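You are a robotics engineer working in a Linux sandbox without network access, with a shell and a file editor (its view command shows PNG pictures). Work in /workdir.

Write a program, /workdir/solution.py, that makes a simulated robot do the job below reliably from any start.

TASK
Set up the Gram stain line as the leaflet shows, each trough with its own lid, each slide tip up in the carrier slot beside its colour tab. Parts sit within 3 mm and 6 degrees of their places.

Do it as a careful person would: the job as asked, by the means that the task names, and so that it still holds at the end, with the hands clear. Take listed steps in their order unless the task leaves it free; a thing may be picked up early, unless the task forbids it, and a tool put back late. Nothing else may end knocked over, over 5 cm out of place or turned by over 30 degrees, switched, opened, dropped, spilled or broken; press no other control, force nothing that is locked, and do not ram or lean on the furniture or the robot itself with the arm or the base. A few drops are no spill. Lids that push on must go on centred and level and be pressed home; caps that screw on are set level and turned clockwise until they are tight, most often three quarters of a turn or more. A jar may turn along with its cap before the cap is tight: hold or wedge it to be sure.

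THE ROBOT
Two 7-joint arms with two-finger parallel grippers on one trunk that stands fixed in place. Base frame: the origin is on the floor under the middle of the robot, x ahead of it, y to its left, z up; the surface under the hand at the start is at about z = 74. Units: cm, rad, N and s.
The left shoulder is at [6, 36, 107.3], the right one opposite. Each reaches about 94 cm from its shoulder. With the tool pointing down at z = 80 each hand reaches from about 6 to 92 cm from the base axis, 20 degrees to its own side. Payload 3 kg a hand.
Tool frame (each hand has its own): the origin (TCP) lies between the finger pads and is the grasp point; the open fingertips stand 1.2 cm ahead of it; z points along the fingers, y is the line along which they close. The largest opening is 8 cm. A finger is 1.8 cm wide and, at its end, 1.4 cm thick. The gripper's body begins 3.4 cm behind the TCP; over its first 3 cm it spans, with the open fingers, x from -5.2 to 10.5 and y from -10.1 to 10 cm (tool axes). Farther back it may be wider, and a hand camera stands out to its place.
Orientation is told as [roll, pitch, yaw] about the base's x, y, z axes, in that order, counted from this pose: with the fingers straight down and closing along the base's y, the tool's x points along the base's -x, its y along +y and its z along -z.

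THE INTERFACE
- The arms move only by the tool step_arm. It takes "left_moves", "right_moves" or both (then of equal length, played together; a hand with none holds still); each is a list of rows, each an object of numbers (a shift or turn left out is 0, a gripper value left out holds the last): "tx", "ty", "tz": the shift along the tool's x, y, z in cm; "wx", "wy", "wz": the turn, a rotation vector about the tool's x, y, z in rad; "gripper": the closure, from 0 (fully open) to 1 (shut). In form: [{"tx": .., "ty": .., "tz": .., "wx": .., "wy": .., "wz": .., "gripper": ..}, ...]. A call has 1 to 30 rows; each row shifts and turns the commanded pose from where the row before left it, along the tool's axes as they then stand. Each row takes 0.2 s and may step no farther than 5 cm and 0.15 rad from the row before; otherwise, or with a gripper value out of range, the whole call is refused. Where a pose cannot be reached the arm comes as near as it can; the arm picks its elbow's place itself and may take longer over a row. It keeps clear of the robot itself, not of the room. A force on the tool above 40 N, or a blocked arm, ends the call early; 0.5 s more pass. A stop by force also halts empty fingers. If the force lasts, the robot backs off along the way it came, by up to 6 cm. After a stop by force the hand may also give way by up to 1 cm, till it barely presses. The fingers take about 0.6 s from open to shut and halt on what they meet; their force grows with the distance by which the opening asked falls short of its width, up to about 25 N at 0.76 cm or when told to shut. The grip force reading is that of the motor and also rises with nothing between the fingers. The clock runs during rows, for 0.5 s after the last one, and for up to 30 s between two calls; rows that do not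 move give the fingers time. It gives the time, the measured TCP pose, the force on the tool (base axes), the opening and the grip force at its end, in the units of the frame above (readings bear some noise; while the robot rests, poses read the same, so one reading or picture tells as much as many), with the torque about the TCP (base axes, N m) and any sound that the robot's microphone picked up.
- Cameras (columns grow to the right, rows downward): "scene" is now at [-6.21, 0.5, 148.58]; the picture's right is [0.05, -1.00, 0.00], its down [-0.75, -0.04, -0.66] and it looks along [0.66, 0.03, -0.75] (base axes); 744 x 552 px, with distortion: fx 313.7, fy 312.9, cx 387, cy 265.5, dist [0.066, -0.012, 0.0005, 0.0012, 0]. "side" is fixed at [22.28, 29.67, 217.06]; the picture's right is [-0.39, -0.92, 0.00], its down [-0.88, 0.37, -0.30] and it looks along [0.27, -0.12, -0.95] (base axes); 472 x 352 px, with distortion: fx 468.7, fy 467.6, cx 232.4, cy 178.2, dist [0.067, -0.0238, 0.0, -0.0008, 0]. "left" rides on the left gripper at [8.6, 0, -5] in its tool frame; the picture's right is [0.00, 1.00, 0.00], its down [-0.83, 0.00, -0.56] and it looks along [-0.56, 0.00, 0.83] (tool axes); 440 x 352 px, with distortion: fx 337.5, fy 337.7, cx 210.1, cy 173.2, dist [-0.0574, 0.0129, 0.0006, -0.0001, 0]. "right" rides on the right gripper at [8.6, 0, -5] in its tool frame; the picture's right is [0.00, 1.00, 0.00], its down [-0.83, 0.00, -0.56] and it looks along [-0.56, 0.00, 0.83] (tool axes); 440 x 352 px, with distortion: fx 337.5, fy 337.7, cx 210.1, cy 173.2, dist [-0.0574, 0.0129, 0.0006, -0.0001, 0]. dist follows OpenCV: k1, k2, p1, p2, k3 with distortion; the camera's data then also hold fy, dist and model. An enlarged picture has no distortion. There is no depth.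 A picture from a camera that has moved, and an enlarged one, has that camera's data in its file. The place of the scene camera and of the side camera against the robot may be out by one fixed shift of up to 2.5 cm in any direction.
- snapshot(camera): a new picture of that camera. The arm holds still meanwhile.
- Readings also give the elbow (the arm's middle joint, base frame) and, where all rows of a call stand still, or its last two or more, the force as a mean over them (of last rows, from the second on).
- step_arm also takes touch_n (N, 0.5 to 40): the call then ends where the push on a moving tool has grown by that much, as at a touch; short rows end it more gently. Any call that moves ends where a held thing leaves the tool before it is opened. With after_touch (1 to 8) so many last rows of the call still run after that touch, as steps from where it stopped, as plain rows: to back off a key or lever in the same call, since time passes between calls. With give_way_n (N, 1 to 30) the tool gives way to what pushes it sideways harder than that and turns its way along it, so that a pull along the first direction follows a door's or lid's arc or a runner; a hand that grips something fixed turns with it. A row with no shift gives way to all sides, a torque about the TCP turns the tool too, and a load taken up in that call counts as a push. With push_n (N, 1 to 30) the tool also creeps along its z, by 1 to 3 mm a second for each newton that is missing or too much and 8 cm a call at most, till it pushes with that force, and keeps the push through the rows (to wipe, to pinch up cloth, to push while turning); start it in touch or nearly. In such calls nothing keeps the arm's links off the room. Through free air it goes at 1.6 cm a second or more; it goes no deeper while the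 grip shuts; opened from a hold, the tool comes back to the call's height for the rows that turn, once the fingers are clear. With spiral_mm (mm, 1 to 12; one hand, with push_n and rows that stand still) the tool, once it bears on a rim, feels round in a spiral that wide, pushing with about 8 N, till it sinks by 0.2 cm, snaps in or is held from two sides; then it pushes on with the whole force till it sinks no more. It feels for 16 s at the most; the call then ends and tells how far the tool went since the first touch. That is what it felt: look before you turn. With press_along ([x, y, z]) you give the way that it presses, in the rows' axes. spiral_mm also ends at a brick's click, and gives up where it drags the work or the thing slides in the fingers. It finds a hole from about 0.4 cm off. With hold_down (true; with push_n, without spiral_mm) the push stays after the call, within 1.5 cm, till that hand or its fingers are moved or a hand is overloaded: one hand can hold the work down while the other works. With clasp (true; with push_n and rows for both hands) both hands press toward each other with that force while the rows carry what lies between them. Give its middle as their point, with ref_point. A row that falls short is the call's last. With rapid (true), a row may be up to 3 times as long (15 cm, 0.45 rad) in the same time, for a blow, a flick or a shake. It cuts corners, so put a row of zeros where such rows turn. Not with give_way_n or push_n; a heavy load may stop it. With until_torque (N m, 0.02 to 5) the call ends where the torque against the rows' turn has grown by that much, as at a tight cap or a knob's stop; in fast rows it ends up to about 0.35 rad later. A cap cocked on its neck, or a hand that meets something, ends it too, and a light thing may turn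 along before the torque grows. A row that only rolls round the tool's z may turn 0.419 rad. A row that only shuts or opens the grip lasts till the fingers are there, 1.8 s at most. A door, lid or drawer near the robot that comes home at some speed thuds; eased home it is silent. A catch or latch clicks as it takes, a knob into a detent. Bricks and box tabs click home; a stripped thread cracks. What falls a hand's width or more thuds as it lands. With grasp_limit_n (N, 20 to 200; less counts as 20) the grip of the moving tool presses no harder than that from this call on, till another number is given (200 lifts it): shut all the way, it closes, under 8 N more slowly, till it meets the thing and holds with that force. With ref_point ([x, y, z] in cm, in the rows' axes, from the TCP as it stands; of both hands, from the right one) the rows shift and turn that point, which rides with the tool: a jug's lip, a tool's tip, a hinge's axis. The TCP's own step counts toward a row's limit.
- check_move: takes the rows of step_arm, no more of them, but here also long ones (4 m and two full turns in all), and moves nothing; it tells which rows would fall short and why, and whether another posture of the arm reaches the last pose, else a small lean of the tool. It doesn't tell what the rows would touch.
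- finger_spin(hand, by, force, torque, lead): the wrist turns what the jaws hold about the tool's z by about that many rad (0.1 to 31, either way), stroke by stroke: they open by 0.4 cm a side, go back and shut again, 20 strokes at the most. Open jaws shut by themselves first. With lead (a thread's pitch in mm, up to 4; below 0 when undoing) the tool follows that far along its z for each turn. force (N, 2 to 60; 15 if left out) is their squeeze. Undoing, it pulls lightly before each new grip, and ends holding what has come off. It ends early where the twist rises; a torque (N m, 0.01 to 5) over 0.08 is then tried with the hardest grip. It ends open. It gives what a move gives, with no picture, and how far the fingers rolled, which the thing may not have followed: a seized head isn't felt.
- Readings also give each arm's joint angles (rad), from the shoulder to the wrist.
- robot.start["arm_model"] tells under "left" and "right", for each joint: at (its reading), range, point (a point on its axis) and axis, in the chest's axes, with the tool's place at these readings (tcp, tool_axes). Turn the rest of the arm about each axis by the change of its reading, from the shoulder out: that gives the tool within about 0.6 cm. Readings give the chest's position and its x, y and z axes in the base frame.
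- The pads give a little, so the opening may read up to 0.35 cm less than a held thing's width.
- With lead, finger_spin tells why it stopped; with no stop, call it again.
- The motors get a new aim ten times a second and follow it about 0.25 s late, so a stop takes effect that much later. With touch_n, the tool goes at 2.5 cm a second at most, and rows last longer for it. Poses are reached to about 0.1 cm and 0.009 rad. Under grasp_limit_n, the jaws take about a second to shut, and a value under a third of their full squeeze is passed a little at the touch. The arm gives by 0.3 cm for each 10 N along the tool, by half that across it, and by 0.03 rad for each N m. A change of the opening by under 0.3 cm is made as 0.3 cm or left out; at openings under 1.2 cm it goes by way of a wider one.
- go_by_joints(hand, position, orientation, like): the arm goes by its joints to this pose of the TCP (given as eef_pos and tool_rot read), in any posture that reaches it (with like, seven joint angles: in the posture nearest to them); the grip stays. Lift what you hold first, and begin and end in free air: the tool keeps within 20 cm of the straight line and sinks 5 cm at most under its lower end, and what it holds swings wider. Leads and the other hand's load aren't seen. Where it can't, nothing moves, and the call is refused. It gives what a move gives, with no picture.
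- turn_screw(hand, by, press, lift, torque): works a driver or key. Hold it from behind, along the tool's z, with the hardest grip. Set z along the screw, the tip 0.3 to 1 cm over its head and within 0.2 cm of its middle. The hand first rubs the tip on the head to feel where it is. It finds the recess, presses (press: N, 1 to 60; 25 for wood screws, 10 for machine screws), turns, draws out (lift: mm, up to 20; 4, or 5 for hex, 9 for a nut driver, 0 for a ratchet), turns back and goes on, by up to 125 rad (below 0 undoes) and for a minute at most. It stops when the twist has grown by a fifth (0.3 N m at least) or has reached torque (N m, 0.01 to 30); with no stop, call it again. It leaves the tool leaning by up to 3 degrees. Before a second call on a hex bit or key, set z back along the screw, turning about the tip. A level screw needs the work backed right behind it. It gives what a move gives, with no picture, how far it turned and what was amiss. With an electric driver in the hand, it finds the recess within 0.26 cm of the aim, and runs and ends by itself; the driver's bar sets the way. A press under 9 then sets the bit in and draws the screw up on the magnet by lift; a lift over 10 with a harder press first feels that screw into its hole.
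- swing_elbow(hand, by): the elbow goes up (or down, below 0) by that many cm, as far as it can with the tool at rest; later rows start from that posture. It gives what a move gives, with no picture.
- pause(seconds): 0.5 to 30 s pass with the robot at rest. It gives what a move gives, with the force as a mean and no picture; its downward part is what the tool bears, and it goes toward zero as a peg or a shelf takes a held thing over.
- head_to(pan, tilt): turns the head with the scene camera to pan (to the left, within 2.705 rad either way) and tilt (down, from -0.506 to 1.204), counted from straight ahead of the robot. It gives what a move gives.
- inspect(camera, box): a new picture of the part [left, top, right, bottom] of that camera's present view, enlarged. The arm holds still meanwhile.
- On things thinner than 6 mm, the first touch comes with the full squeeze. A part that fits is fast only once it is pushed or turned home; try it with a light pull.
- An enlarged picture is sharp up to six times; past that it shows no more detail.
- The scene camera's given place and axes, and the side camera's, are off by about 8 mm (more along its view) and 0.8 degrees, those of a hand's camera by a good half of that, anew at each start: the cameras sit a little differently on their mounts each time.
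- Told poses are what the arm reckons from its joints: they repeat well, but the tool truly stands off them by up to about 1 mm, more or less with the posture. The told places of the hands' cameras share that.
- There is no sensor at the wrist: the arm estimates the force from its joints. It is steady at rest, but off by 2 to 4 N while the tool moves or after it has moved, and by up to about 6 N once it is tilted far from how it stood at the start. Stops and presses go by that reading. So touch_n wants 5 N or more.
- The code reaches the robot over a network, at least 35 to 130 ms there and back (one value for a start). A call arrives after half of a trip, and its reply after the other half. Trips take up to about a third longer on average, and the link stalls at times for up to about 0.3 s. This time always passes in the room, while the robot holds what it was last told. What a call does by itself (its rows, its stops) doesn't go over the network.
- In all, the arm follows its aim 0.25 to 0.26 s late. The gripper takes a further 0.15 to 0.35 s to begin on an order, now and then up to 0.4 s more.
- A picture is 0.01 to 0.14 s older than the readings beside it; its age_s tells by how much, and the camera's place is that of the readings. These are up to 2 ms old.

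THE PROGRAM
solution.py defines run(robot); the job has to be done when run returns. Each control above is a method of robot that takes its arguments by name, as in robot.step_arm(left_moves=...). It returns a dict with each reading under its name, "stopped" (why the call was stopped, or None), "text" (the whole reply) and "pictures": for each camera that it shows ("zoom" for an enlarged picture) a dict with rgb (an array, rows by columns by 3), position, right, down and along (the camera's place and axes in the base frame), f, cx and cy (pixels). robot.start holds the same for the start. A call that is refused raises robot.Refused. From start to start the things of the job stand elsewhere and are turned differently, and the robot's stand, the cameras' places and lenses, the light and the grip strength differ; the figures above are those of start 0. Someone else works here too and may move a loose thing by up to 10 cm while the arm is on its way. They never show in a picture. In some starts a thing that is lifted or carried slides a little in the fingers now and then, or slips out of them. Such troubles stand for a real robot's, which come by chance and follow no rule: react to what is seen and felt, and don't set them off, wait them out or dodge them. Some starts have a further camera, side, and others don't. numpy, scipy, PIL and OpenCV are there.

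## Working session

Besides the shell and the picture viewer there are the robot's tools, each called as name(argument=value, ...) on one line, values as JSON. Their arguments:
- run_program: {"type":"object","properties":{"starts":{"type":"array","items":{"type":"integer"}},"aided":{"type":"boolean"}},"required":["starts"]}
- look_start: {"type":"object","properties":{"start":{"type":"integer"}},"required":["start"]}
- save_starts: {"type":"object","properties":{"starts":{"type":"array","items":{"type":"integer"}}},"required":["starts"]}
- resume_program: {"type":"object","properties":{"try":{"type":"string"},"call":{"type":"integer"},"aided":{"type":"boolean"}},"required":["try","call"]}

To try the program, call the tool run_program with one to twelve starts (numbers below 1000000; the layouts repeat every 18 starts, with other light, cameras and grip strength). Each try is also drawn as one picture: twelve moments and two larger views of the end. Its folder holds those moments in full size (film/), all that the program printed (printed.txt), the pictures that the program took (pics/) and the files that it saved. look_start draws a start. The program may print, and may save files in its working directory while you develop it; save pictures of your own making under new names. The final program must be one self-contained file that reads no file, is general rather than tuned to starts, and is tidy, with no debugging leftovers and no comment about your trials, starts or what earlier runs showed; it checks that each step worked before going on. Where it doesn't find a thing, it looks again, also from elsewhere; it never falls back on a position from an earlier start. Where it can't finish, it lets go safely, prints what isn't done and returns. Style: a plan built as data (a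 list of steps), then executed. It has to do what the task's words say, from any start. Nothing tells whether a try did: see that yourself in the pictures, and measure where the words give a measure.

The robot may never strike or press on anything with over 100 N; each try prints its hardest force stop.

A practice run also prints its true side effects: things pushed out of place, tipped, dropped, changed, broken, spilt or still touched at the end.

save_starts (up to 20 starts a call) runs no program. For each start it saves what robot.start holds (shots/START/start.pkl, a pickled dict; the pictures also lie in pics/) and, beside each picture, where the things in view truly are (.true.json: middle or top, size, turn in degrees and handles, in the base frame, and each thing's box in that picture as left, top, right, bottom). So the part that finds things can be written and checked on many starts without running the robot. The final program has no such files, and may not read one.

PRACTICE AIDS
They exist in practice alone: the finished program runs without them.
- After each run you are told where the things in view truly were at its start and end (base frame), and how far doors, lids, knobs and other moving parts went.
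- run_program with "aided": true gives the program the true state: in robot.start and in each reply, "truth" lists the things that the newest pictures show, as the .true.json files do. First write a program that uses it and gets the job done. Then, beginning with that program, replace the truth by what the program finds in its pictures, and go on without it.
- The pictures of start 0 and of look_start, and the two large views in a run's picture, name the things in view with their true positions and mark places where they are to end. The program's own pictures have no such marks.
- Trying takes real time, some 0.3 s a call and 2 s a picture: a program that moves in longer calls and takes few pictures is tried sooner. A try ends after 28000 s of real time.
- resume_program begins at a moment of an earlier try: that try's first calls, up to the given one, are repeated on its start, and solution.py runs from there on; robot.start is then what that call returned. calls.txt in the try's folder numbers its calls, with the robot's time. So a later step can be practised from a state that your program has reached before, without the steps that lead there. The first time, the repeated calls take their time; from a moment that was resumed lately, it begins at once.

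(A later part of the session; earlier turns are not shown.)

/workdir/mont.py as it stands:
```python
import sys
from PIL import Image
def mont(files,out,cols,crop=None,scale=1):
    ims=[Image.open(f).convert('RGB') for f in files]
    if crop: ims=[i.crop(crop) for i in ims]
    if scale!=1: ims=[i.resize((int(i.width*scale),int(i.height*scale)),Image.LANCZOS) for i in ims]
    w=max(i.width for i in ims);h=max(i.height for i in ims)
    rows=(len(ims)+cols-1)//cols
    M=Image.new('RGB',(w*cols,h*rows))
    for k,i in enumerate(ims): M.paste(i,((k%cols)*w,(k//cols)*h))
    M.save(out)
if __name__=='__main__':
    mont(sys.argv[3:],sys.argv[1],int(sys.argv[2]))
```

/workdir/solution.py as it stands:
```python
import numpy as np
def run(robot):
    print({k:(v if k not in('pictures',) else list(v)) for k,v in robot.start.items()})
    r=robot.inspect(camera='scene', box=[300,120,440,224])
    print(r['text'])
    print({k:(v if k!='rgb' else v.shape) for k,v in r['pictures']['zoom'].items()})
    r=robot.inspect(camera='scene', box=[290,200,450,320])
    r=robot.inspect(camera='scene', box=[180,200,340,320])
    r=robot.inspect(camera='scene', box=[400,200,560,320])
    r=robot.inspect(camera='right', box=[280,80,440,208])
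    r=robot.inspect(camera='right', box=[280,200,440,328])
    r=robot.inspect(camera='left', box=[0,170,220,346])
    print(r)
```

View /workdir/tmp/m0.png

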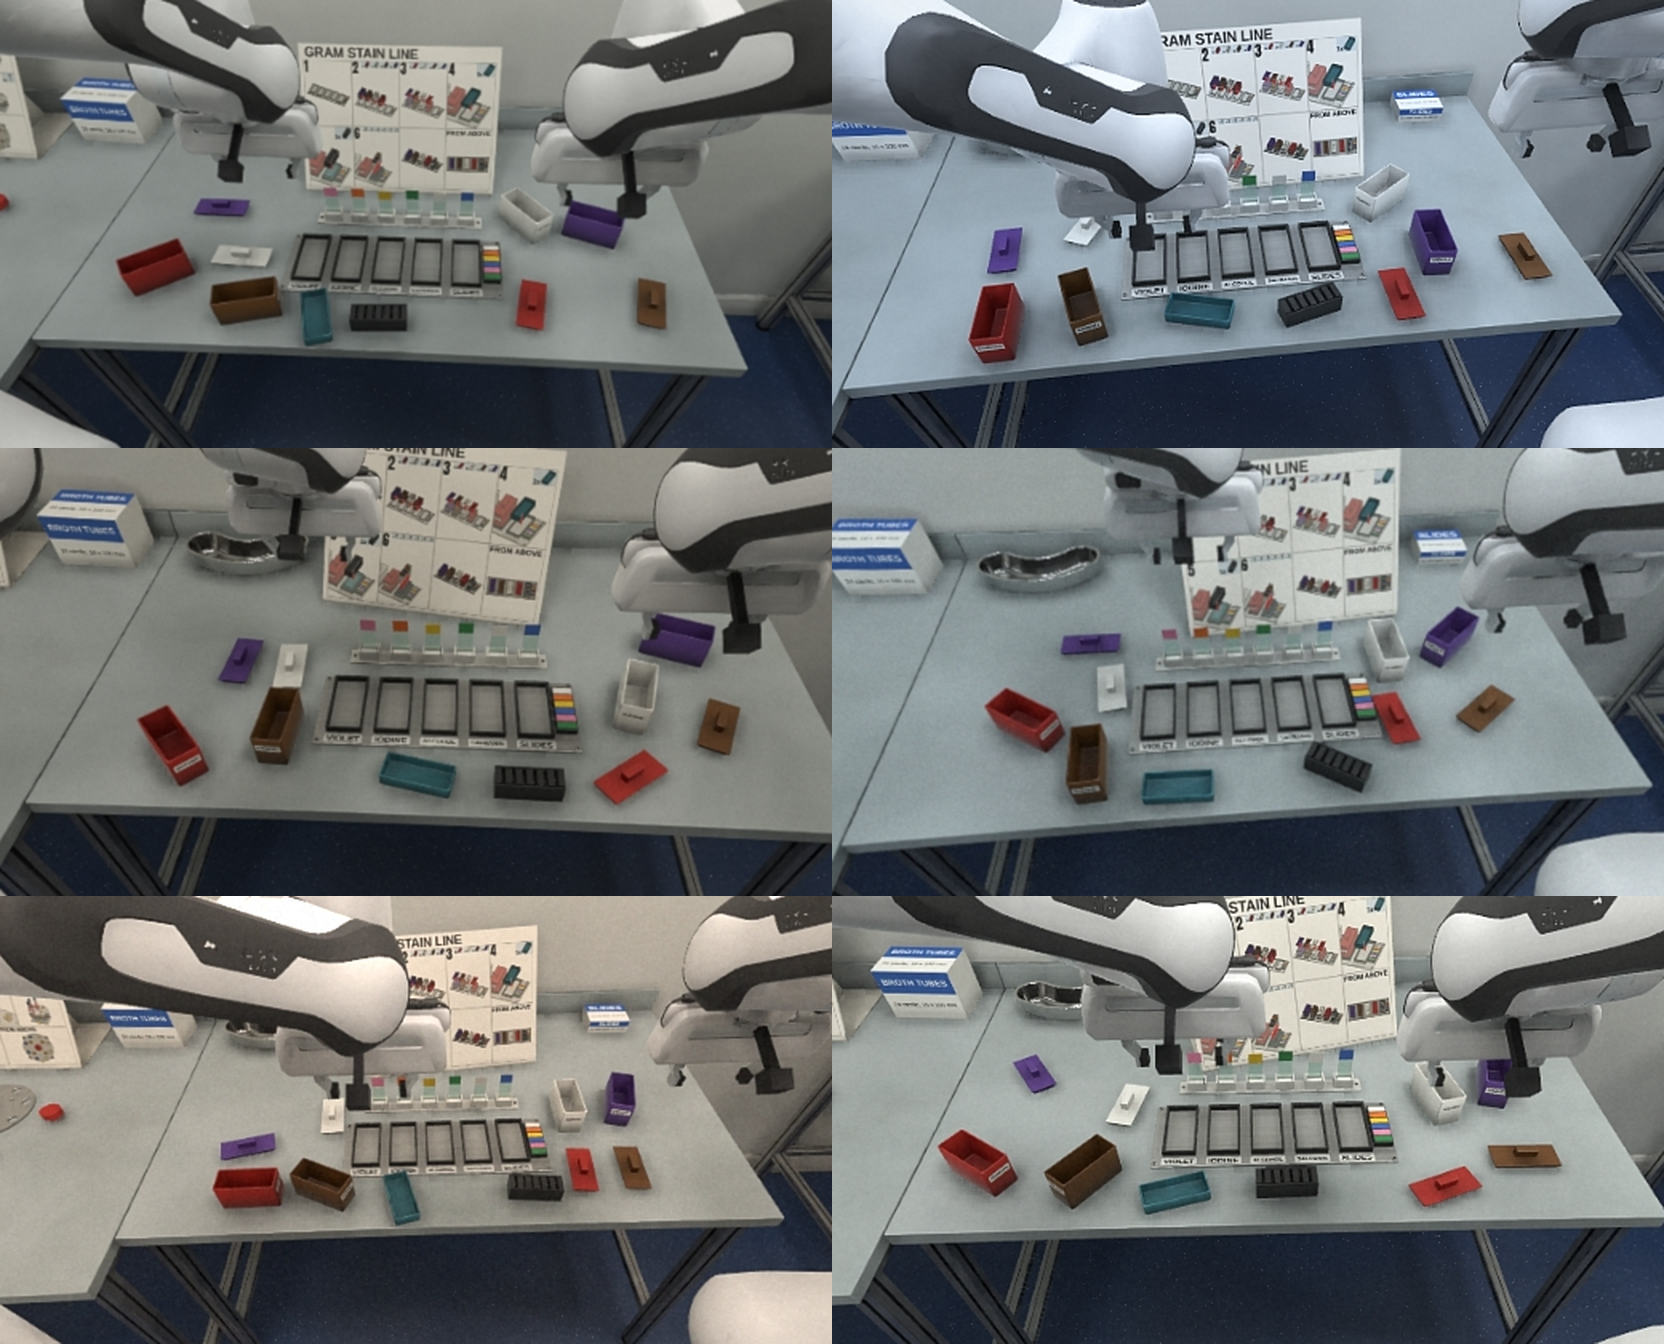

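View /workdir/tmp/m1.png

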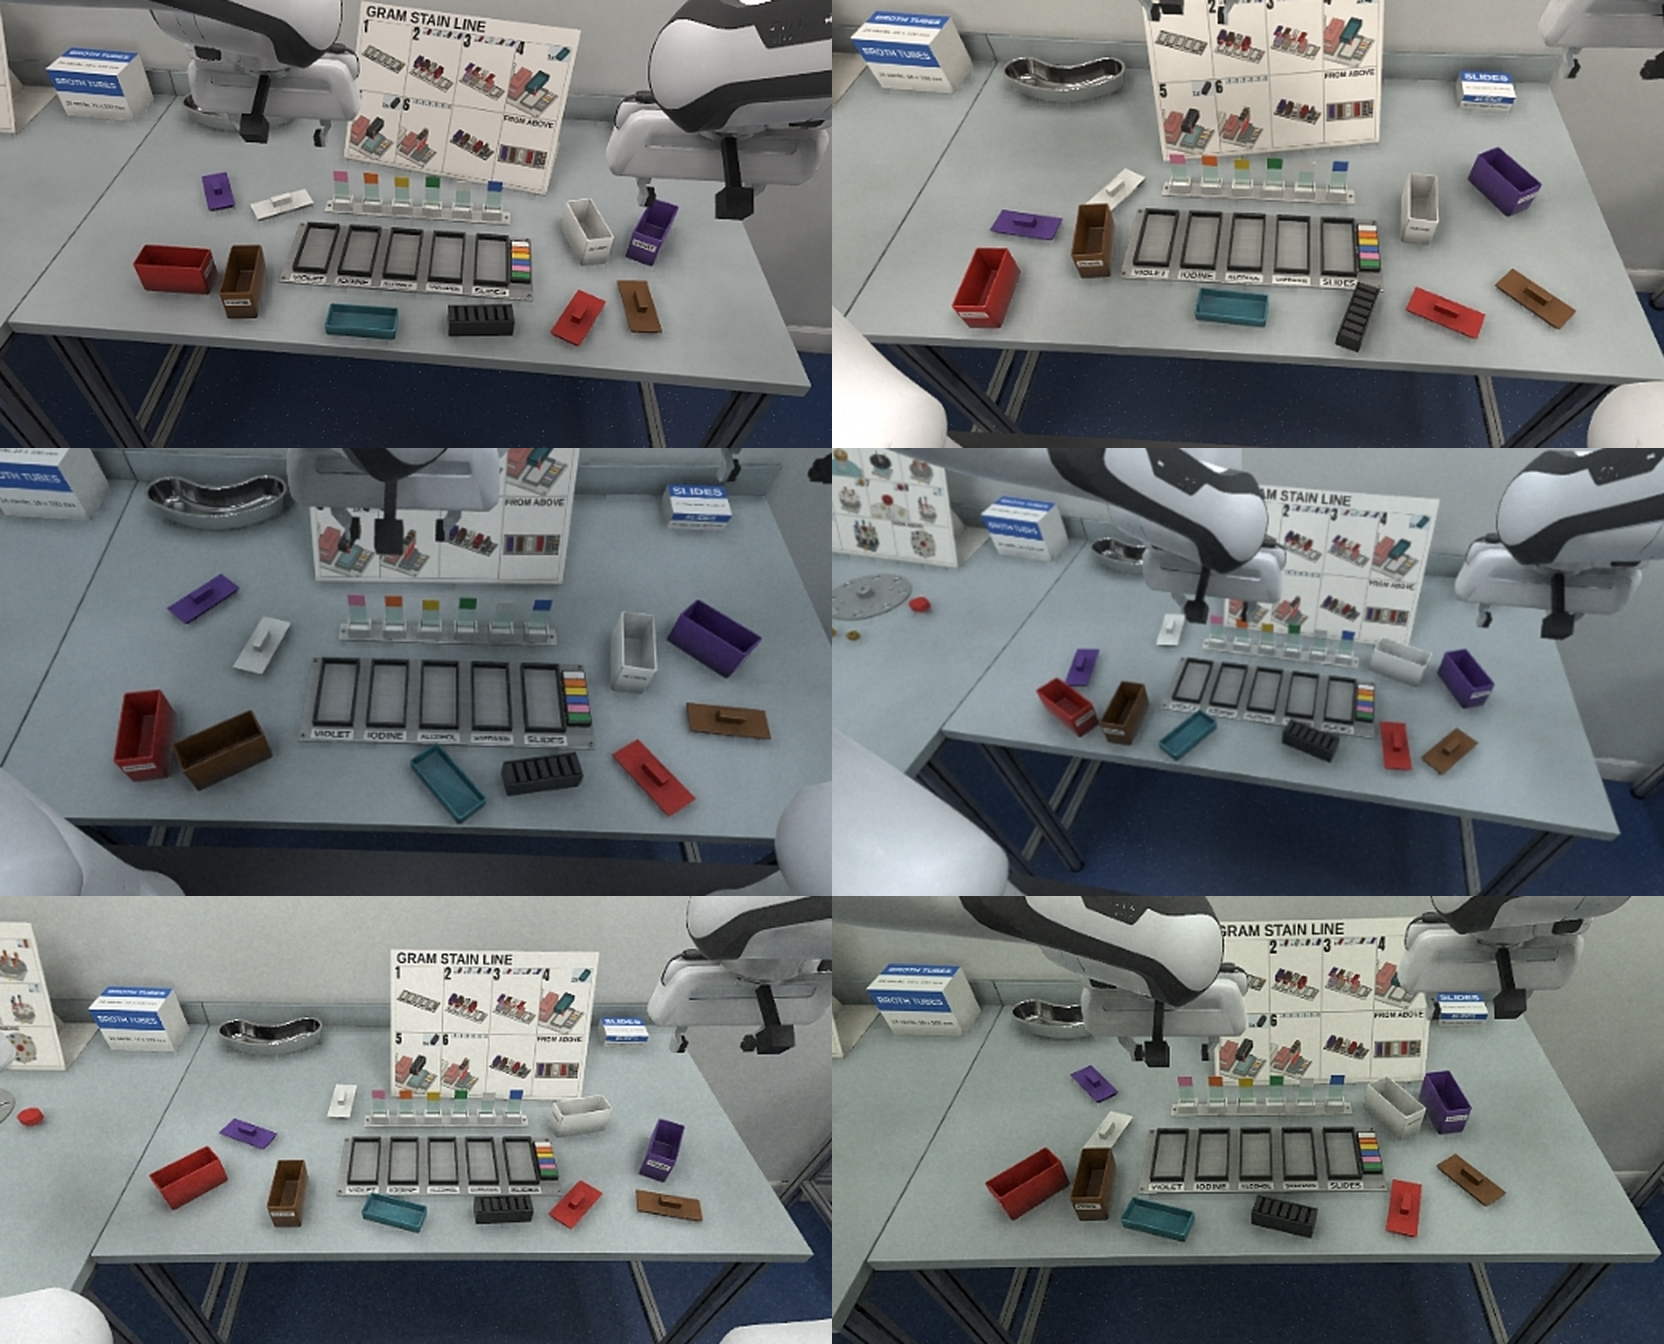

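View /workdir/tmp/m2.png

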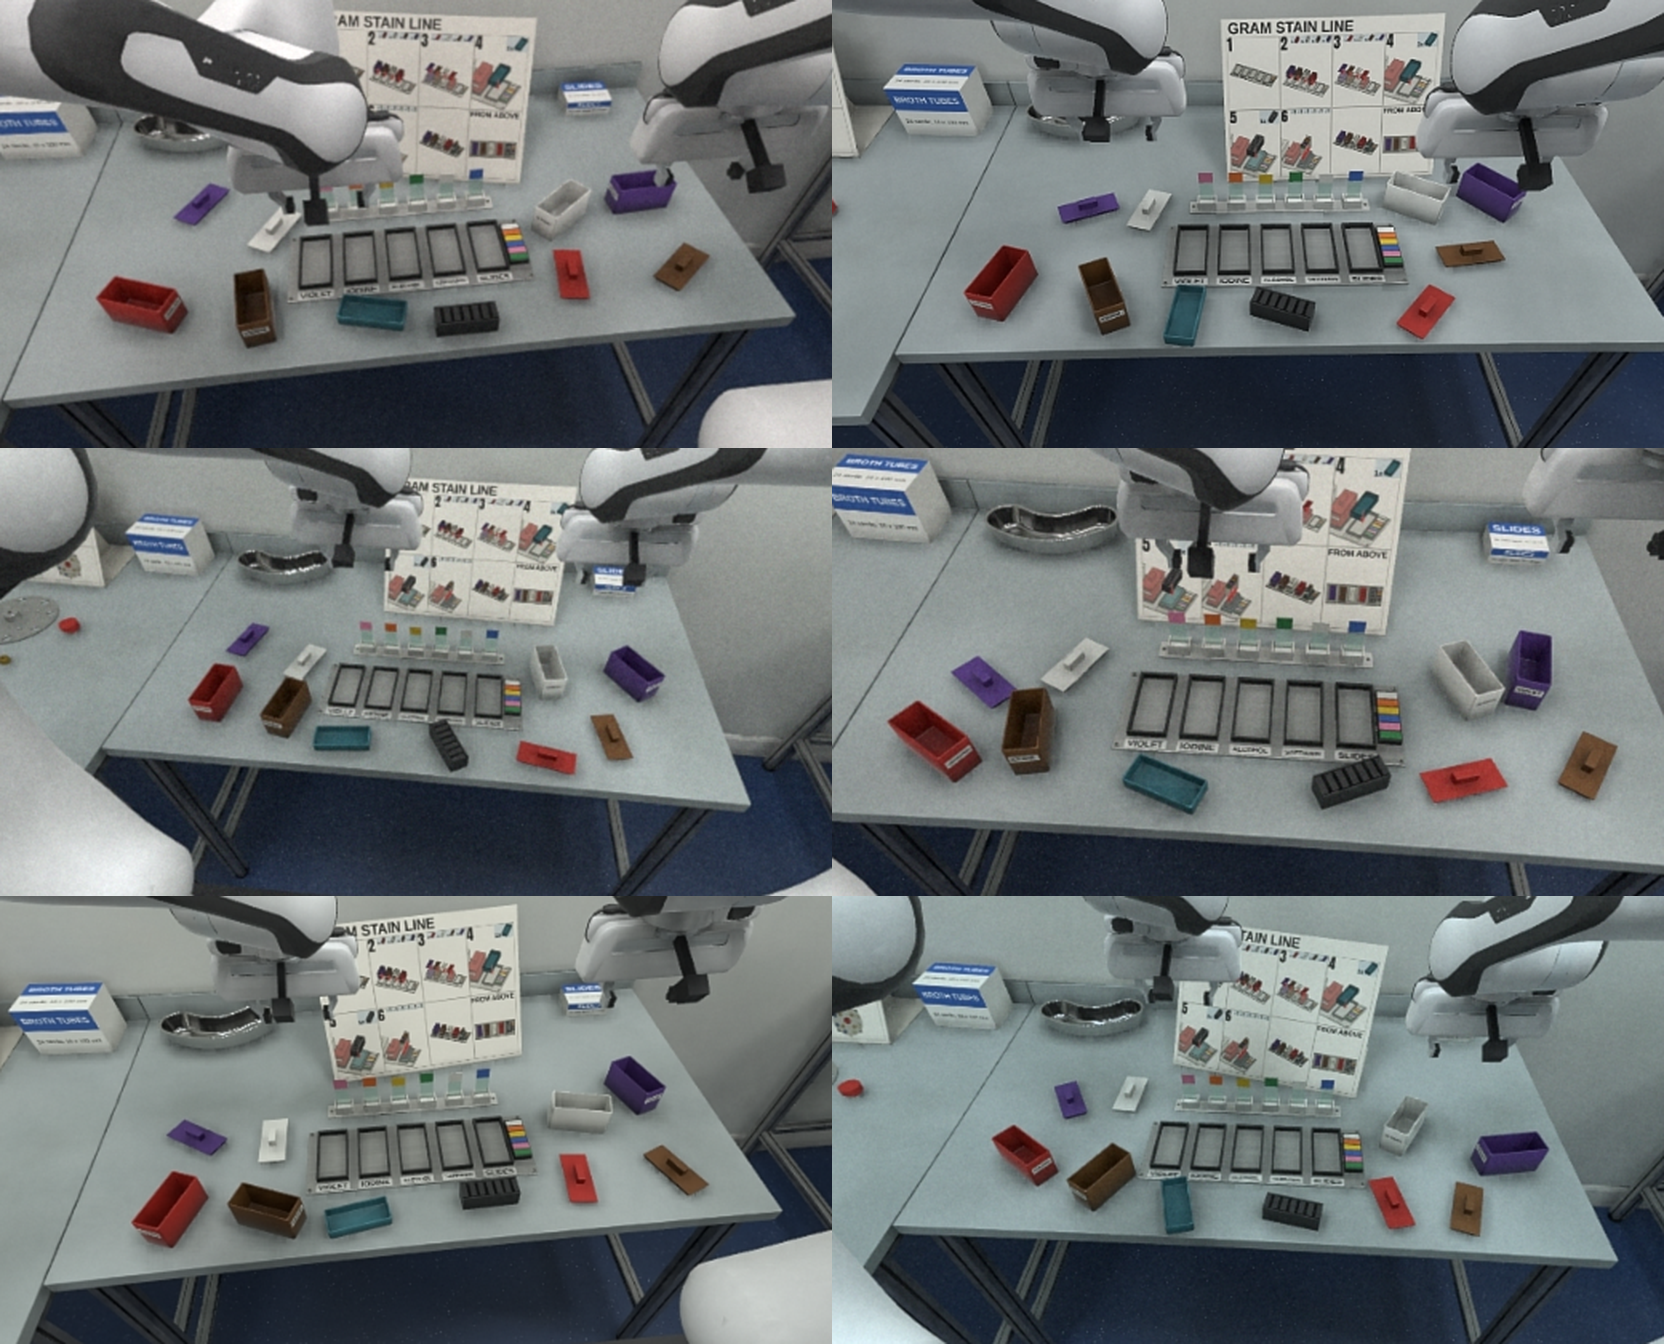

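```bash
cd /workdir; cat > lib0.py <<'EOF'
import numpy as np, time, pickle
from scipy.spatial.transform import Rotation as Rot
R0=np.diag([-1.,1,-1])
def rpy(r=0,p=0,y=0): return Rot.from_euler('xyz',[r,p,y]).as_matrix()@R0
class B:
    def __init__(s,robot):
        s.r=robot; s.last=robot.start
        s.cmd={h:s.pose(h) for h in('left','right')}
    def pose(s,h): return np.array(s.last[h+'_eef_pos'],float),rpy(*s.last[h+'_tool_rot'])
    def rows(s,h,p,R,step=4.0,ang=0.14):
        p0,Ra=s.cmd[h]; p=np.array(p,float)
        w=Rot.from_matrix(Ra.T@R).as_rotvec()
        n=int(max(1,np.ceil(np.linalg.norm(p-p0)/step),np.ceil(np.linalg.norm(w)/ang)))
        out=[]
        for i in range(n):
            Ri=Ra@Rot.from_rotvec(w*i/n).as_matrix()
            t=Ri.T@(p-p0)/n
            out.append(dict(tx=t[0],ty=t[1],tz=t[2],wx=w[0]/n,wy=w[1]/n,wz=w[2]/n))
        return [{k:float(v) for k,v in r.items()} for r in out]
    def go(s,h,p,R,**kw):
        rows=s.rows(h,p,R)
        for i in range(0,len(rows),30):
            t=time.time()
            s.last=s.r.step_arm(**{h+'_moves':rows[i:i+30]},**kw)
            print('go',h,np.round(p,2),'->',s.last[h+'_eef_pos'],s.last[h+'_tool_rot'],s.last['stopped'],list(s.last.get('pictures',{})),'clock',s.last['clock'],'real',round(time.time()-t,2))
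        s.cmd[h]=(np.array(p,float),R)
        return s.last
    def look(s,h,target,dist,yaw=0,pitch=0,roll=0):
        R=rpy(roll,pitch,yaw)
        a=R@np.array([-0.5625,0,0.8268]); c=np.array(target)-a*dist
        return s.go(h,c-R@np.array([8.6,0,-5]),R)
EOF
cat lib0.py > solution.py; cat >> solution.py <<'EOF'
def run(robot):
    b=B(robot)
    b.go('left',[50,45,100],rpy())
    print(b.last['text'])
    r=b.look('right',[45.6,10.3,77],18,0,0.3)
    t=time.time(); r=robot.snapshot(camera='right'); print(r['text'],time.time()-t, {k:v for k,v in r['pictures']['right'].items() if k!='rgb'})
    robot.inspect(camera='right',box=[110,93,310,253])
    b.look('right',[45.6,10.3,77],18,np.pi/2,0.3)
    robot.inspect(camera='right',box=[90,73,330,273])
    b.look('right',[60,-5,75],22,0,0.3)
    robot.inspect(camera='right',box=[90,73,330,273])
    b.look('right',[72,-2,77],22,0,0.0)
    robot.inspect(camera='right',box=[110,93,310,253])
    b.go('right',[55,-15,95],rpy())
    b.look('right',[72.4,-5,77],20,np.pi/2,0.0)
    robot.inspect(camera='right',box=[110,93,310,253])
    b.go('right',[55,-15,95],rpy())
    b.look('right',[50.8,-17,75],18,0,-0.4)
    robot.inspect(camera='right',box=[110,93,310,253])
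    b.go('right',[55,-15,95],rpy(0,0,np.pi/2))
    robot.inspect(camera='scene',box=[370,130,570,280])
EOF
```

```text
(no output)
```

run_program(starts=[0])

```text
start 0: the program ran to its end; ended at 26 s after 18 calls; force stops 0; side effects: none; picture: runs/003_start0/film.png
truly, at the start (base frame, cm): purple stain trough middle [70.1, -30.6, 77.0], turned 160.0 degrees; purple trough lid middle [74.0, 47.6, 75.3], turned -179.0 degrees; brown stain trough middle [47.3, 33.7, 77.0], turned -166.0 degrees; brown trough lid middle [52.3, -38.5, 75.3], turned 76.0 degrees; white stain trough middle [72.2, -17.1, 77.0], turned -51.0 degrees; white trough lid middle [59.9, 39.0, 75.3], turned 178.0 degrees; red stain trough middle [54.3, 52.5, 77.0], turned 35.0 degrees; red trough lid middle [50.8, -17.0, 75.3], turned 80.0 degrees; drip pan middle [45.9, 21.6, 75.1], turned -75.0 degrees; slide carrier middle [45.6, 10.3, 75.7], turned -177.0 degrees; green-tipped slide middle [72.5, 6.2, 78.6], turned -90.0 degrees; pink-tipped slide middle [72.5, 23.0, 78.6], turned -90.0 degrees; blue-tipped slide middle [72.5, -5.0, 78.6], turned -90.0 degrees; yellow-tipped slide middle [72.3, 11.8, 78.6], turned -90.0 degrees; orange-tipped slide middle [72.5, 17.4, 78.6], turned -90.0 degrees; white-tipped slide middle [72.3, 0.6, 78.6], turned -90.0 degrees
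truly, at the end (base frame, cm): purple stain trough middle [70.1, -30.6, 77.0], turned 160.0 degrees; purple trough lid middle [74.0, 47.6, 75.3], turned -179.0 degrees; brown stain trough middle [47.3, 33.7, 77.0], turned -166.0 degrees; brown trough lid middle [52.3, -38.5, 75.3], turned 76.0 degrees; white stain trough middle [72.2, -17.1, 77.0], turned -51.0 degrees; white trough lid middle [59.9, 39.0, 75.3], turned 178.0 degrees; red stain trough middle [54.3, 52.5, 77.0], turned 35.0 degrees; red trough lid middle [50.8, -17.0, 75.3], turned 80.0 degrees; drip pan middle [45.9, 21.6, 75.1], turned -75.0 degrees; slide carrier middle [45.6, 10.3, 75.7], turned -177.0 degrees; green-tipped slide middle [72.5, 6.2, 78.6], turned -90.0 degrees; pink-tipped slide middle [72.5, 23.0, 78.6], turned -90.0 degrees; blue-tipped slide middle [72.5, -5.0, 78.6], turned -90.0 degrees; yellow-tipped slide middle [72.3, 11.8, 78.6], turned -90.0 degrees; orange-tipped slide middle [72.5, 17.4, 78.6], turned -90.0 degrees; white-tipped slide middle [72.3, 0.6, 78.6], turned -90.0 degrees
go left [ 50  45 100] -> [50.04, 45.0, 100.02] [-0.003, -0.002, -0.002] None [] clock 1.7 real 1.31
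clock: 1.7
left_eef_pos: [50.04, 45.0, 100.02]
left_tool_rot: [-0.003, -0.002, -0.002]
left_force: [-2.6, -2.2, -0.2]
left_moment: [0.33, -0.17, -0.03]
left_opening: 8.0
left_grip_force: 0.0
left_joint angles: [-0.047, -0.201, -0.155, 2.492, -0.037, 0.848, -0.175]
left_elbow: [7.59, 37.41, 139.9]
right_eef_pos: [47.55, -21.66, 102.88]
right_tool_rot: [0.0, 0.002, 0.002]
right_force: [-0.9, 0.2, -0.4]
right_moment: [-0.18, -0.13, -0.03]
right_opening: 8.0
right_grip_force: 0.1
right_joint angles: [0.169, -0.276, 0.161, 2.484, 0.054, 0.932, 0.29]
right_elbow: [5.0, -34.79, 139.89]
left joints allow a turn about the tool's z of: [4.189, -2.269]
chest position: [-0.0, -0.0, 107.32]
chest axes: [[1.0, 0.0001, -0.0001], [-0.0001, 1.0, 0.0002], [0.0001, -0.0002, 1.0]]
head pan, tilt: [0.049, 0.845]
go right [47.06 10.3  86.89] -> [47.07, 10.3, 86.91] [-0.003, 0.298, -0.003] None [] clock 4.1 real 2.39
taken 0.993657112121582 {'position': array([40.23, 10.31, 94.18]), 'right': array([ 0.003 ,  1.    , -0.0015]), 'down': array([ 0.9557, -0.0024,  0.2942]), 'along': array([ 0.2942, -0.0023, -0.9557]), 'f': 337.5, 'cx': 210.1, 'cy': 173.2, 'fy': 337.7, 'dist': array([-0.0574,  0.0129,  0.0006, -0.0001,  0.    ]), 'model': 'radial', 'age_s': 0.031}
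go right [45.6  11.76 86.89] -> [45.6, 11.74, 86.98] [-0.005, 0.298, 1.574] None [] clock 7.3 real 2.45
go right [60.29 -5.   88.72] -> [60.35, -5.06, 88.79] [-0.002, 0.3, -0.004] None [] clock 10.3 real 2.66
go right [68.22 -2.   90.19] -> [68.14, -1.99, 90.17] [0.003, 0.002, -0.002] None [] clock 11.6 real 0.98
go right [ 55 -15  95] -> [55.08, -14.91, 94.99] [0.0, 0.0, -0.002] None [] clock 14.1 real 2.02
go right [72.4  -7.65 88.54] -> [72.47, -7.65, 88.57] [-0.002, -0.002, 1.569] None [] clock 18.0 real 4.23
go right [ 55 -15  95] -> [54.98, -14.98, 94.99] [0.004, -0.003, -0.002] None [] clock 21.1 real 2.36
go right [ 45.55 -17.    83.51] -> [45.53, -16.98, 83.56] [0.007, -0.398, -0.005] None [] clock 23.0 real 2.64
go right [ 55 -15  95] -> [55.01, -14.98, 95.04] [0.0, -0.002, 1.574] None [] clock 26.1 real 2.41
```

```bash
cd /workdir; ls runs/003_start0/pics; python3 -c "
from mont import mont
import glob
f=sorted(glob.glob('runs/003_start0/pics/*zoom.png'))
mont(f[:6],'tmp/m0.png',3,None,1.4)
print(f)
"
```

```text
000_left.json
000_left.png
000_right.json
000_right.png
000_scene.json
000_scene.png
000_side.json
000_side.png
003_right.json
003_right.png
004_zoom.json
004_zoom.png
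007_zoom.json
007_zoom.png
009_zoom.json
009_zoom.png
011_zoom.json
011_zoom.png
015_zoom.json
015_zoom.png
019_zoom.json
019_zoom.png
022_zoom.json
022_zoom.png
['runs/003_start0/pics/004_zoom.png', 'runs/003_start0/pics/007_zoom.png', 'runs/003_start0/pics/009_zoom.png', 'runs/003_start0/pics/011_zoom.png', 'runs/003_start0/pics/015_zoom.png', 'runs/003_start0/pics/019_zoom.png', 'runs/003_start0/pics/022_zoom.png']
```

View /workdir/tmp/m0.png

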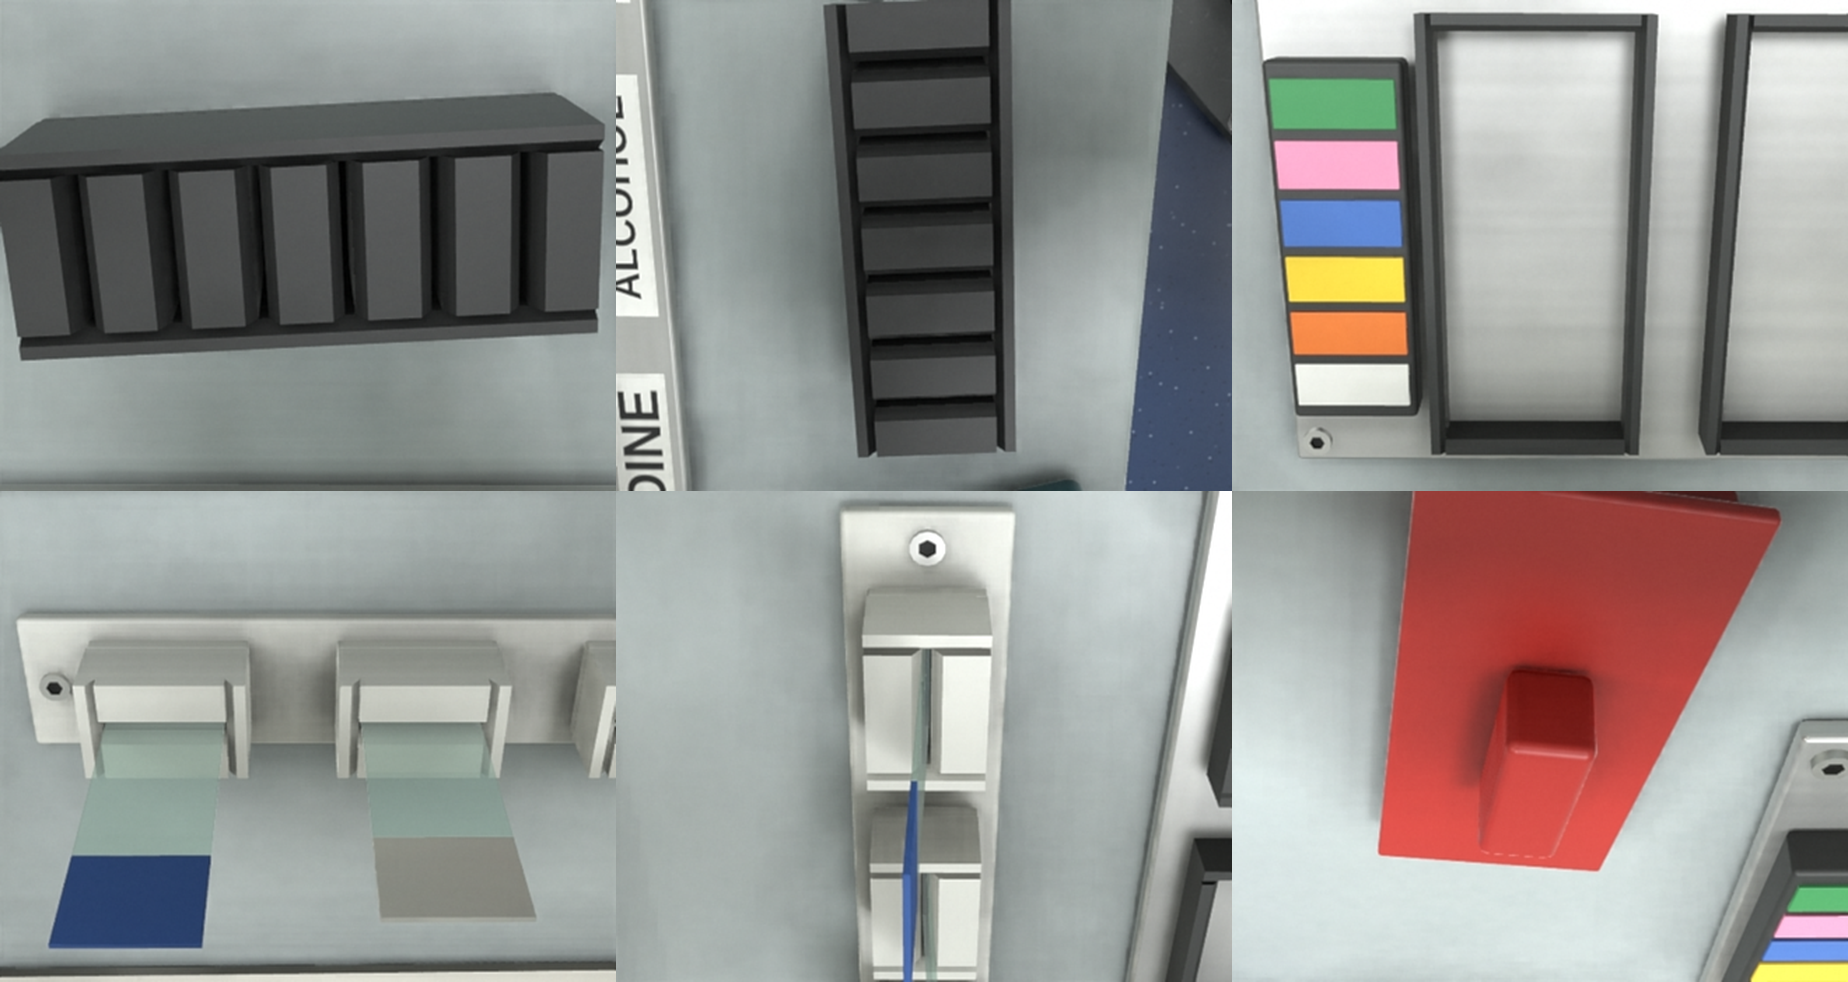

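View /workdir/runs/003_start0/pics/022_zoom.png

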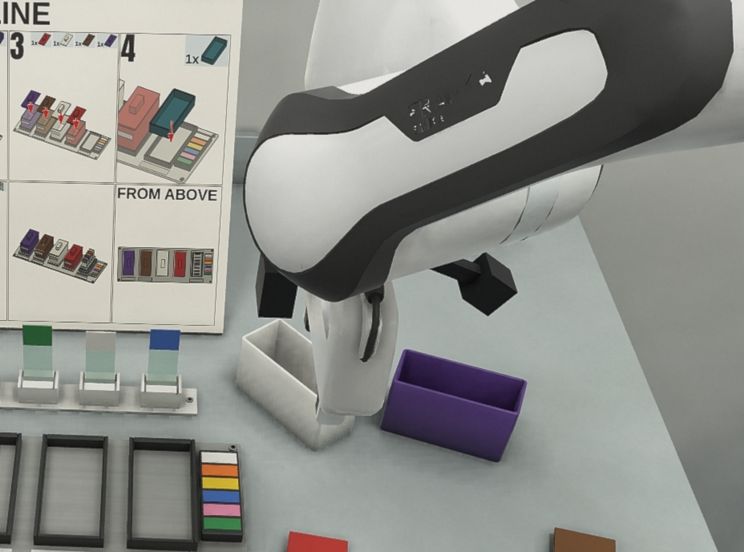

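View /workdir/runs/003_start0/pics/003_right.png

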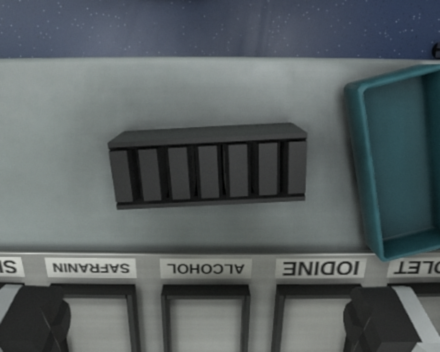

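```bash
cd /workdir; cat >> lib0.py <<'EOF'
    def grip(s,h,w,**kw):
        s.last=s.r.step_arm(**{h+'_moves':[dict(gripper=1-w/8)]},**kw)
        print('grip',w,s.last[h+'_opening'],s.last[h+'_grip_force'],s.last['clock'])
    def snap(s,cam,name,box=None):
        r=s.r.inspect(camera=cam,box=box) if box else s.r.snapshot(camera=cam)
        p=dict(r['pictures']['zoom' if box else cam])
        p['tool']={h:s.pose(h) for h in('left','right')}; p['cam']=cam
        p['last']={k:v for k,v in s.last.items() if k not in('pictures','text')}
        pickle.dump(p,open(name+'.pkl','wb'))
        return p
EOF
cat lib0.py > solution.py; cat >> solution.py <<'EOF'
def run(robot):
    b=B(robot)
    b.go('right',[50,-8,100],rpy())
    b.go('left',[50,35,100],rpy())
    b.look('left',[50,-8,105],32,-np.pi/2,-0.97)
    b.snap('left','g_side')
    b.grip('right',3)
    b.go('right',[50,-8,100],rpy(0,0,np.pi/2))
    b.snap('left','g_back')
    b.snap('left','g_backz',[150,140,280,244])
    b.grip('right',0)
    b.snap('left','g_back0',[150,140,280,244])
    b.snap('right','self0')
    b.grip('right',8)
    b.snap('right','self8')
    b.go('right',[50,-8,100],rpy(0,0,0))
    b.snap('left','g_sidez',[150,140,280,244])
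    b.go('left',[50,35,100],rpy())
    b.go('right',[50,-30,100],rpy())
    k=0
    for tgt,d,yaw,pitch in [([60,10,75],40,0,0.3),([60,20,75],22,0,0.0),([60,20,75],22,0,0.5),([60,15,75],25,-1.2,0.2),([60,15,75],25,1.2,0.2),([60,-2,75],22,-0.8,0.2),([60,-2,75],18,0,0.5),([72,18,76],22,0,0.2)]:
        b.look('left',tgt,d,yaw,pitch); b.snap('left',f'L{k}'); k+=1
    b.look('left',[88,9,88],30,0,-0.3); b.snap('left','leaf')
    b.look('left',[45.9,21.6,75],20,0,0.5); b.snap('left','pan1')
    b.look('left',[45.9,21.6,75],20,-1.3,0.0); b.snap('left','pan2')
    b.look('left',[47.3,33.7,78],22,0,0.5); b.snap('left','tr1')
    b.look('left',[47.3,33.7,78],22,-1.3,0.0); b.snap('left','tr2')
    b.go('left',[50,35,100],rpy())
    b.look('right',[45.6,10.3,77],17,0,0.55); b.snap('right','car1')
    b.look('right',[45.6,10.3,77],17,1.57,0.1); b.snap('right','car2')
    b.go('right',[45,-15,95],rpy())
    b.look('right',[52.3,-38.5,75],20,0,0.55); b.snap('right','lid1')
    b.look('right',[52.3,-38.5,75],20,1.3,-0.1); b.snap('right','lid2')
    b.go('right',[52.3,-38.5,82],rpy(0,0,np.radians(-14)))
    b.grip('right',4)
    b.go('right',[52.3,-38.5,76.5],rpy(0,0,np.radians(-14)))
    b.grip('right',0)
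    b.go('right',[52.3,-38.5,90],rpy(0,0,np.radians(-14)))
    b.go('right',[50,-8,100],rpy(0,0,0))
    b.snap('right','lidheld')
    b.look('left',[50,-8,98.5],25,-np.pi/2,-0.97)
    b.snap('left','lid_side',[120,100,300,244])
    b.go('right',[50,-8,100],rpy(0,0,np.pi/2))
    b.snap('left','lid_end',[140,117,280,229])
EOF
```

```text
(no output)
```

run_program(starts=[0])

```text
start 0: the program ran to its end; ended at 91 s after 64 calls; force stops 0; side effects: none; picture: runs/004_start0/film.png
truly, at the start (base frame, cm): purple stain trough middle [70.1, -30.6, 77.0], turned 160.0 degrees; purple trough lid middle [74.0, 47.6, 75.3], turned -179.0 degrees; brown stain trough middle [47.3, 33.7, 77.0], turned -166.0 degrees; brown trough lid middle [52.3, -38.5, 75.3], turned 76.0 degrees; white stain trough middle [72.2, -17.1, 77.0], turned -51.0 degrees; white trough lid middle [59.9, 39.0, 75.3], turned 178.0 degrees; red stain trough middle [54.3, 52.5, 77.0], turned 35.0 degrees; red trough lid middle [50.8, -17.0, 75.3], turned 80.0 degrees; drip pan middle [45.9, 21.6, 75.1], turned -75.0 degrees; slide carrier middle [45.6, 10.3, 75.7], turned -177.0 degrees; green-tipped slide middle [72.5, 6.2, 78.6], turned -90.0 degrees; pink-tipped slide middle [72.5, 23.0, 78.6], turned -90.0 degrees; blue-tipped slide middle [72.5, -5.0, 78.6], turned -90.0 degrees; yellow-tipped slide middle [72.3, 11.8, 78.6], turned -90.0 degrees; orange-tipped slide middle [72.5, 17.4, 78.6], turned -90.0 degrees; white-tipped slide middle [72.3, 0.6, 78.6], turned -90.0 degrees
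truly, at the end (base frame, cm): purple stain trough middle [70.1, -30.6, 77.0], turned 160.0 degrees; purple trough lid middle [74.0, 47.6, 75.3], turned -179.0 degrees; brown stain trough middle [47.3, 33.7, 77.0], turned -166.0 degrees; brown trough lid middle [51.8, -37.8, 75.3], turned 95.0 degrees; white stain trough middle [72.2, -17.1, 77.0], turned -51.0 degrees; white trough lid middle [59.9, 39.0, 75.3], turned 178.0 degrees; red stain trough middle [54.3, 52.5, 77.0], turned 35.0 degrees; red trough lid middle [50.8, -17.0, 75.3], turned 80.0 degrees; drip pan middle [45.9, 21.6, 75.1], turned -75.0 degrees; slide carrier middle [45.6, 10.3, 75.7], turned -177.0 degrees; green-tipped slide middle [72.5, 6.2, 78.6], turned -90.0 degrees; pink-tipped slide middle [72.5, 23.0, 78.6], turned -90.0 degrees; blue-tipped slide middle [72.5, -5.0, 78.6], turned -90.0 degrees; yellow-tipped slide middle [72.3, 11.8, 78.6], turned -90.0 degrees; orange-tipped slide middle [72.5, 17.4, 78.6], turned -90.0 degrees; white-tipped slide middle [72.3, 0.6, 78.6], turned -90.0 degrees
8.42] [-0.006, 0.503, -0.005] None [] clock 29.4 real 1.61
go left [59.19 17.09 91.44] -> [59.22, 17.18, 91.52] [0.002, 0.201, -1.204] None [] clock 32.1 real 2.47
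go left [59.19 12.91 91.44] -> [59.19, 13.01, 91.48] [-0.002, 0.196, 1.206] None [] clock 36.5 real 4.1
go left [59.25 -1.23 88.68] -> [59.33, -1.12, 88.77] [-0.002, 0.204, -0.803] None [] clock 40.2 real 3.29
go left [63.4 -2.  84.4] -> [63.4, -1.9, 84.49] [0.005, 0.499, 0.006] None [] clock 42.3 real 1.62
go left [70.92 18.   89.68] -> [71.0, 18.07, 89.8] [-0.005, 0.201, -0.002] None [] clock 44.2 real 1.53
go left [ 74.24   9.   104.47] -> [74.34, 9.02, 104.59] [-0.002, -0.297, 0.003] None [] clock 45.9 real 1.54
go left [49.11 21.6  86.39] -> [49.16, 21.73, 86.53] [-0.002, 0.497, -0.003] None [] clock 48.5 real 2.43
go left [45.19 24.15 86.54] -> [45.21, 24.25, 86.63] [0.004, -0.003, -1.301] None [] clock 51.2 real 2.65
go left [50.31 33.7  91.38] -> [50.36, 33.84, 91.5] [-0.004, 0.499, -0.002] None [] clock 54.0 real 2.96
go left [46.29 37.34 91.19] -> [46.38, 37.45, 91.29] [0.002, 0.005, -1.306] None [] clock 56.7 real 2.21
go left [ 50  35 100] -> [50.13, 35.12, 100.06] [0.002, 0.0, 0.007] None [] clock 59.4 real 2.01
go right [49.51 10.3  85.22] -> [49.53, 10.29, 85.3] [0.0, 0.548, 0.003] None [] clock 62.1 real 3.23
go right [45.6  10.25 86.11] -> [45.63, 10.18, 86.18] [-0.007, 0.101, 1.569] None [] clock 65.2 real 2.52
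go right [ 45 -15  95] -> [44.93, -15.07, 94.98] [0.006, -0.002, -0.002] None [] clock 68.3 real 2.8
go right [ 56.07 -38.5   86.22] -> [56.03, -38.68, 86.2] [0.003, 0.548, -0.002] None [] clock 70.4 real 1.66
go right [ 51.29 -42.15  86.21] -> [51.22, -42.23, 86.18] [-0.005, -0.103, 1.295] None [] clock 73.3 real 2.37
go right [ 52.3 -38.5  82. ] -> [52.3, -38.63, 82.0] [0.005, 0.0, -0.248] None [] clock 76.4 real 2.25
grip 4 3.94 0.0 77.8
go right [ 52.3 -38.5  76.5] -> [52.3, -38.55, 76.45] [0.005, 0.0, -0.248] None [] clock 78.8 real 0.89
grip 0 1.36 24.9 80.2
go right [ 52.3 -38.5  90. ] -> [52.22, -38.66, 89.93] [0.004, -0.002, -0.248] stopped in row 4 (right hand): the held thing left the tool; the commanded pose is now the measured one [] clock 81.7 real 2.19
go right [ 50  -8 100] -> [50.01, -8.23, 100.05] [0.003, -0.002, -0.005] None [] clock 84.1 real 2.7
go left [ 50.     8.01 102.85] -> [50.16, 8.09, 102.9] [0.004, -0.965, -1.574] None [] clock 87.5 real 2.65
go right [ 50  -8 100] -> [50.04, -8.2, 100.04] [0.002, -0.007, 1.569] None [] clock 90.6 real 2.54
```

```bash
cd /workdir; ls runs/004_start0 runs/004_start0/* | head -120 | tr '\n' ' '; cat > pm.py <<'EOF'
import sys,pickle,glob
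from PIL import Image
def find(run,n):
    return glob.glob(f'runs/{run}*/**/{n}.pkl',recursive=True)[0]
def pm(run,names,cols,scale=1.4,out='tmp/m0.png',rot=False):
    ims=[Image.fromarray(pickle.load(open(find(run,n),'rb'))['rgb']) for n in names]
    ims=[i.resize((int(i.width*scale),int(i.height*scale)),Image.LANCZOS) for i in ims]
    if rot: ims=[i.rotate(180) for i in ims]
    w=max(i.width for i in ims);h=max(i.height for i in ims)
    M=Image.new('RGB',(w*cols,h*((len(ims)+cols-1)//cols)))
    for k,i in enumerate(ims): M.paste(i,((k%cols)*w,(k//cols)*h))
    M.save(out)
if __name__=='__main__':
    pm(sys.argv[1],sys.argv[4:],int(sys.argv[2]),float(sys.argv[3]))
EOF
python3 -c "
from pm import pm
pm('004',['g_side','g_back','g_backz','g_back0','g_sidez','self0'],3,1.3,rot=True)"
```

```text
runs/004_start0/L0.pkl runs/004_start0/L1.pkl runs/004_start0/L2.pkl runs/004_start0/L3.pkl runs/004_start0/L4.pkl runs/004_start0/L5.pkl runs/004_start0/L6.pkl runs/004_start0/L7.pkl runs/004_start0/calls.txt runs/004_start0/car1.pkl runs/004_start0/car2.pkl runs/004_start0/film.png runs/004_start0/g_back.pkl runs/004_start0/g_back0.pkl runs/004_start0/g_backz.pkl runs/004_start0/g_side.pkl runs/004_start0/g_sidez.pkl runs/004_start0/leaf.pkl runs/004_start0/lid1.pkl runs/004_start0/lid2.pkl runs/004_start0/lid_end.pkl runs/004_start0/lid_side.pkl runs/004_start0/lidheld.pkl runs/004_start0/pan1.pkl runs/004_start0/pan2.pkl runs/004_start0/printed.txt runs/004_start0/self0.pkl runs/004_start0/self8.pkl runs/004_start0/solution.py runs/004_start0/tr1.pkl runs/004_start0/tr2.pkl  runs/004_start0: L0.pkl L1.pkl L2.pkl L3.pkl L4.pkl L5.pkl L6.pkl L7.pkl calls.txt car1.pkl car2.pkl film film.png g_back.pkl g_back0.pkl g_backz.pkl g_side.pkl g_sidez.pkl leaf.pkl lid1.pkl lid2.pkl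 lid_end.pkl lid_side.pkl lidheld.pkl pan1.pkl pan2.pkl pics printed.txt self0.pkl self8.pkl solution.py tr1.pkl tr2.pkl  runs/004_start0/film: 00_0s.png 01_7s.png 02_19s.png 03_24s.png 04_36s.png 05_42s.png 06_54s.png 07_59s.png 08_70s.png 09_76s.png 10_88s.png 11_91s.png  runs/004_start0/pics: 000_left.json 000_left.png 000_right.json 000_right.png 000_scene.json 000_scene.png 000_side.json 000_side.png 005_left.json 005_left.png 009_left.json 009_left.png 010_zoom.json 010_zoom.png 012_zoom.json 012_zoom.png 013_right.json 013_right.png 015_right.json 015_right.png 018_zoom.json 018_zoom.png 023_left.json 023_left.png 025_left.json 025_left.png 028_left.json 028_left.png 030_left.json 030_left.png 033_left.json 033_left.png 035_left.json 035_left.png 038_left.json 038_left.png 040_left.json 040_left.png 
```

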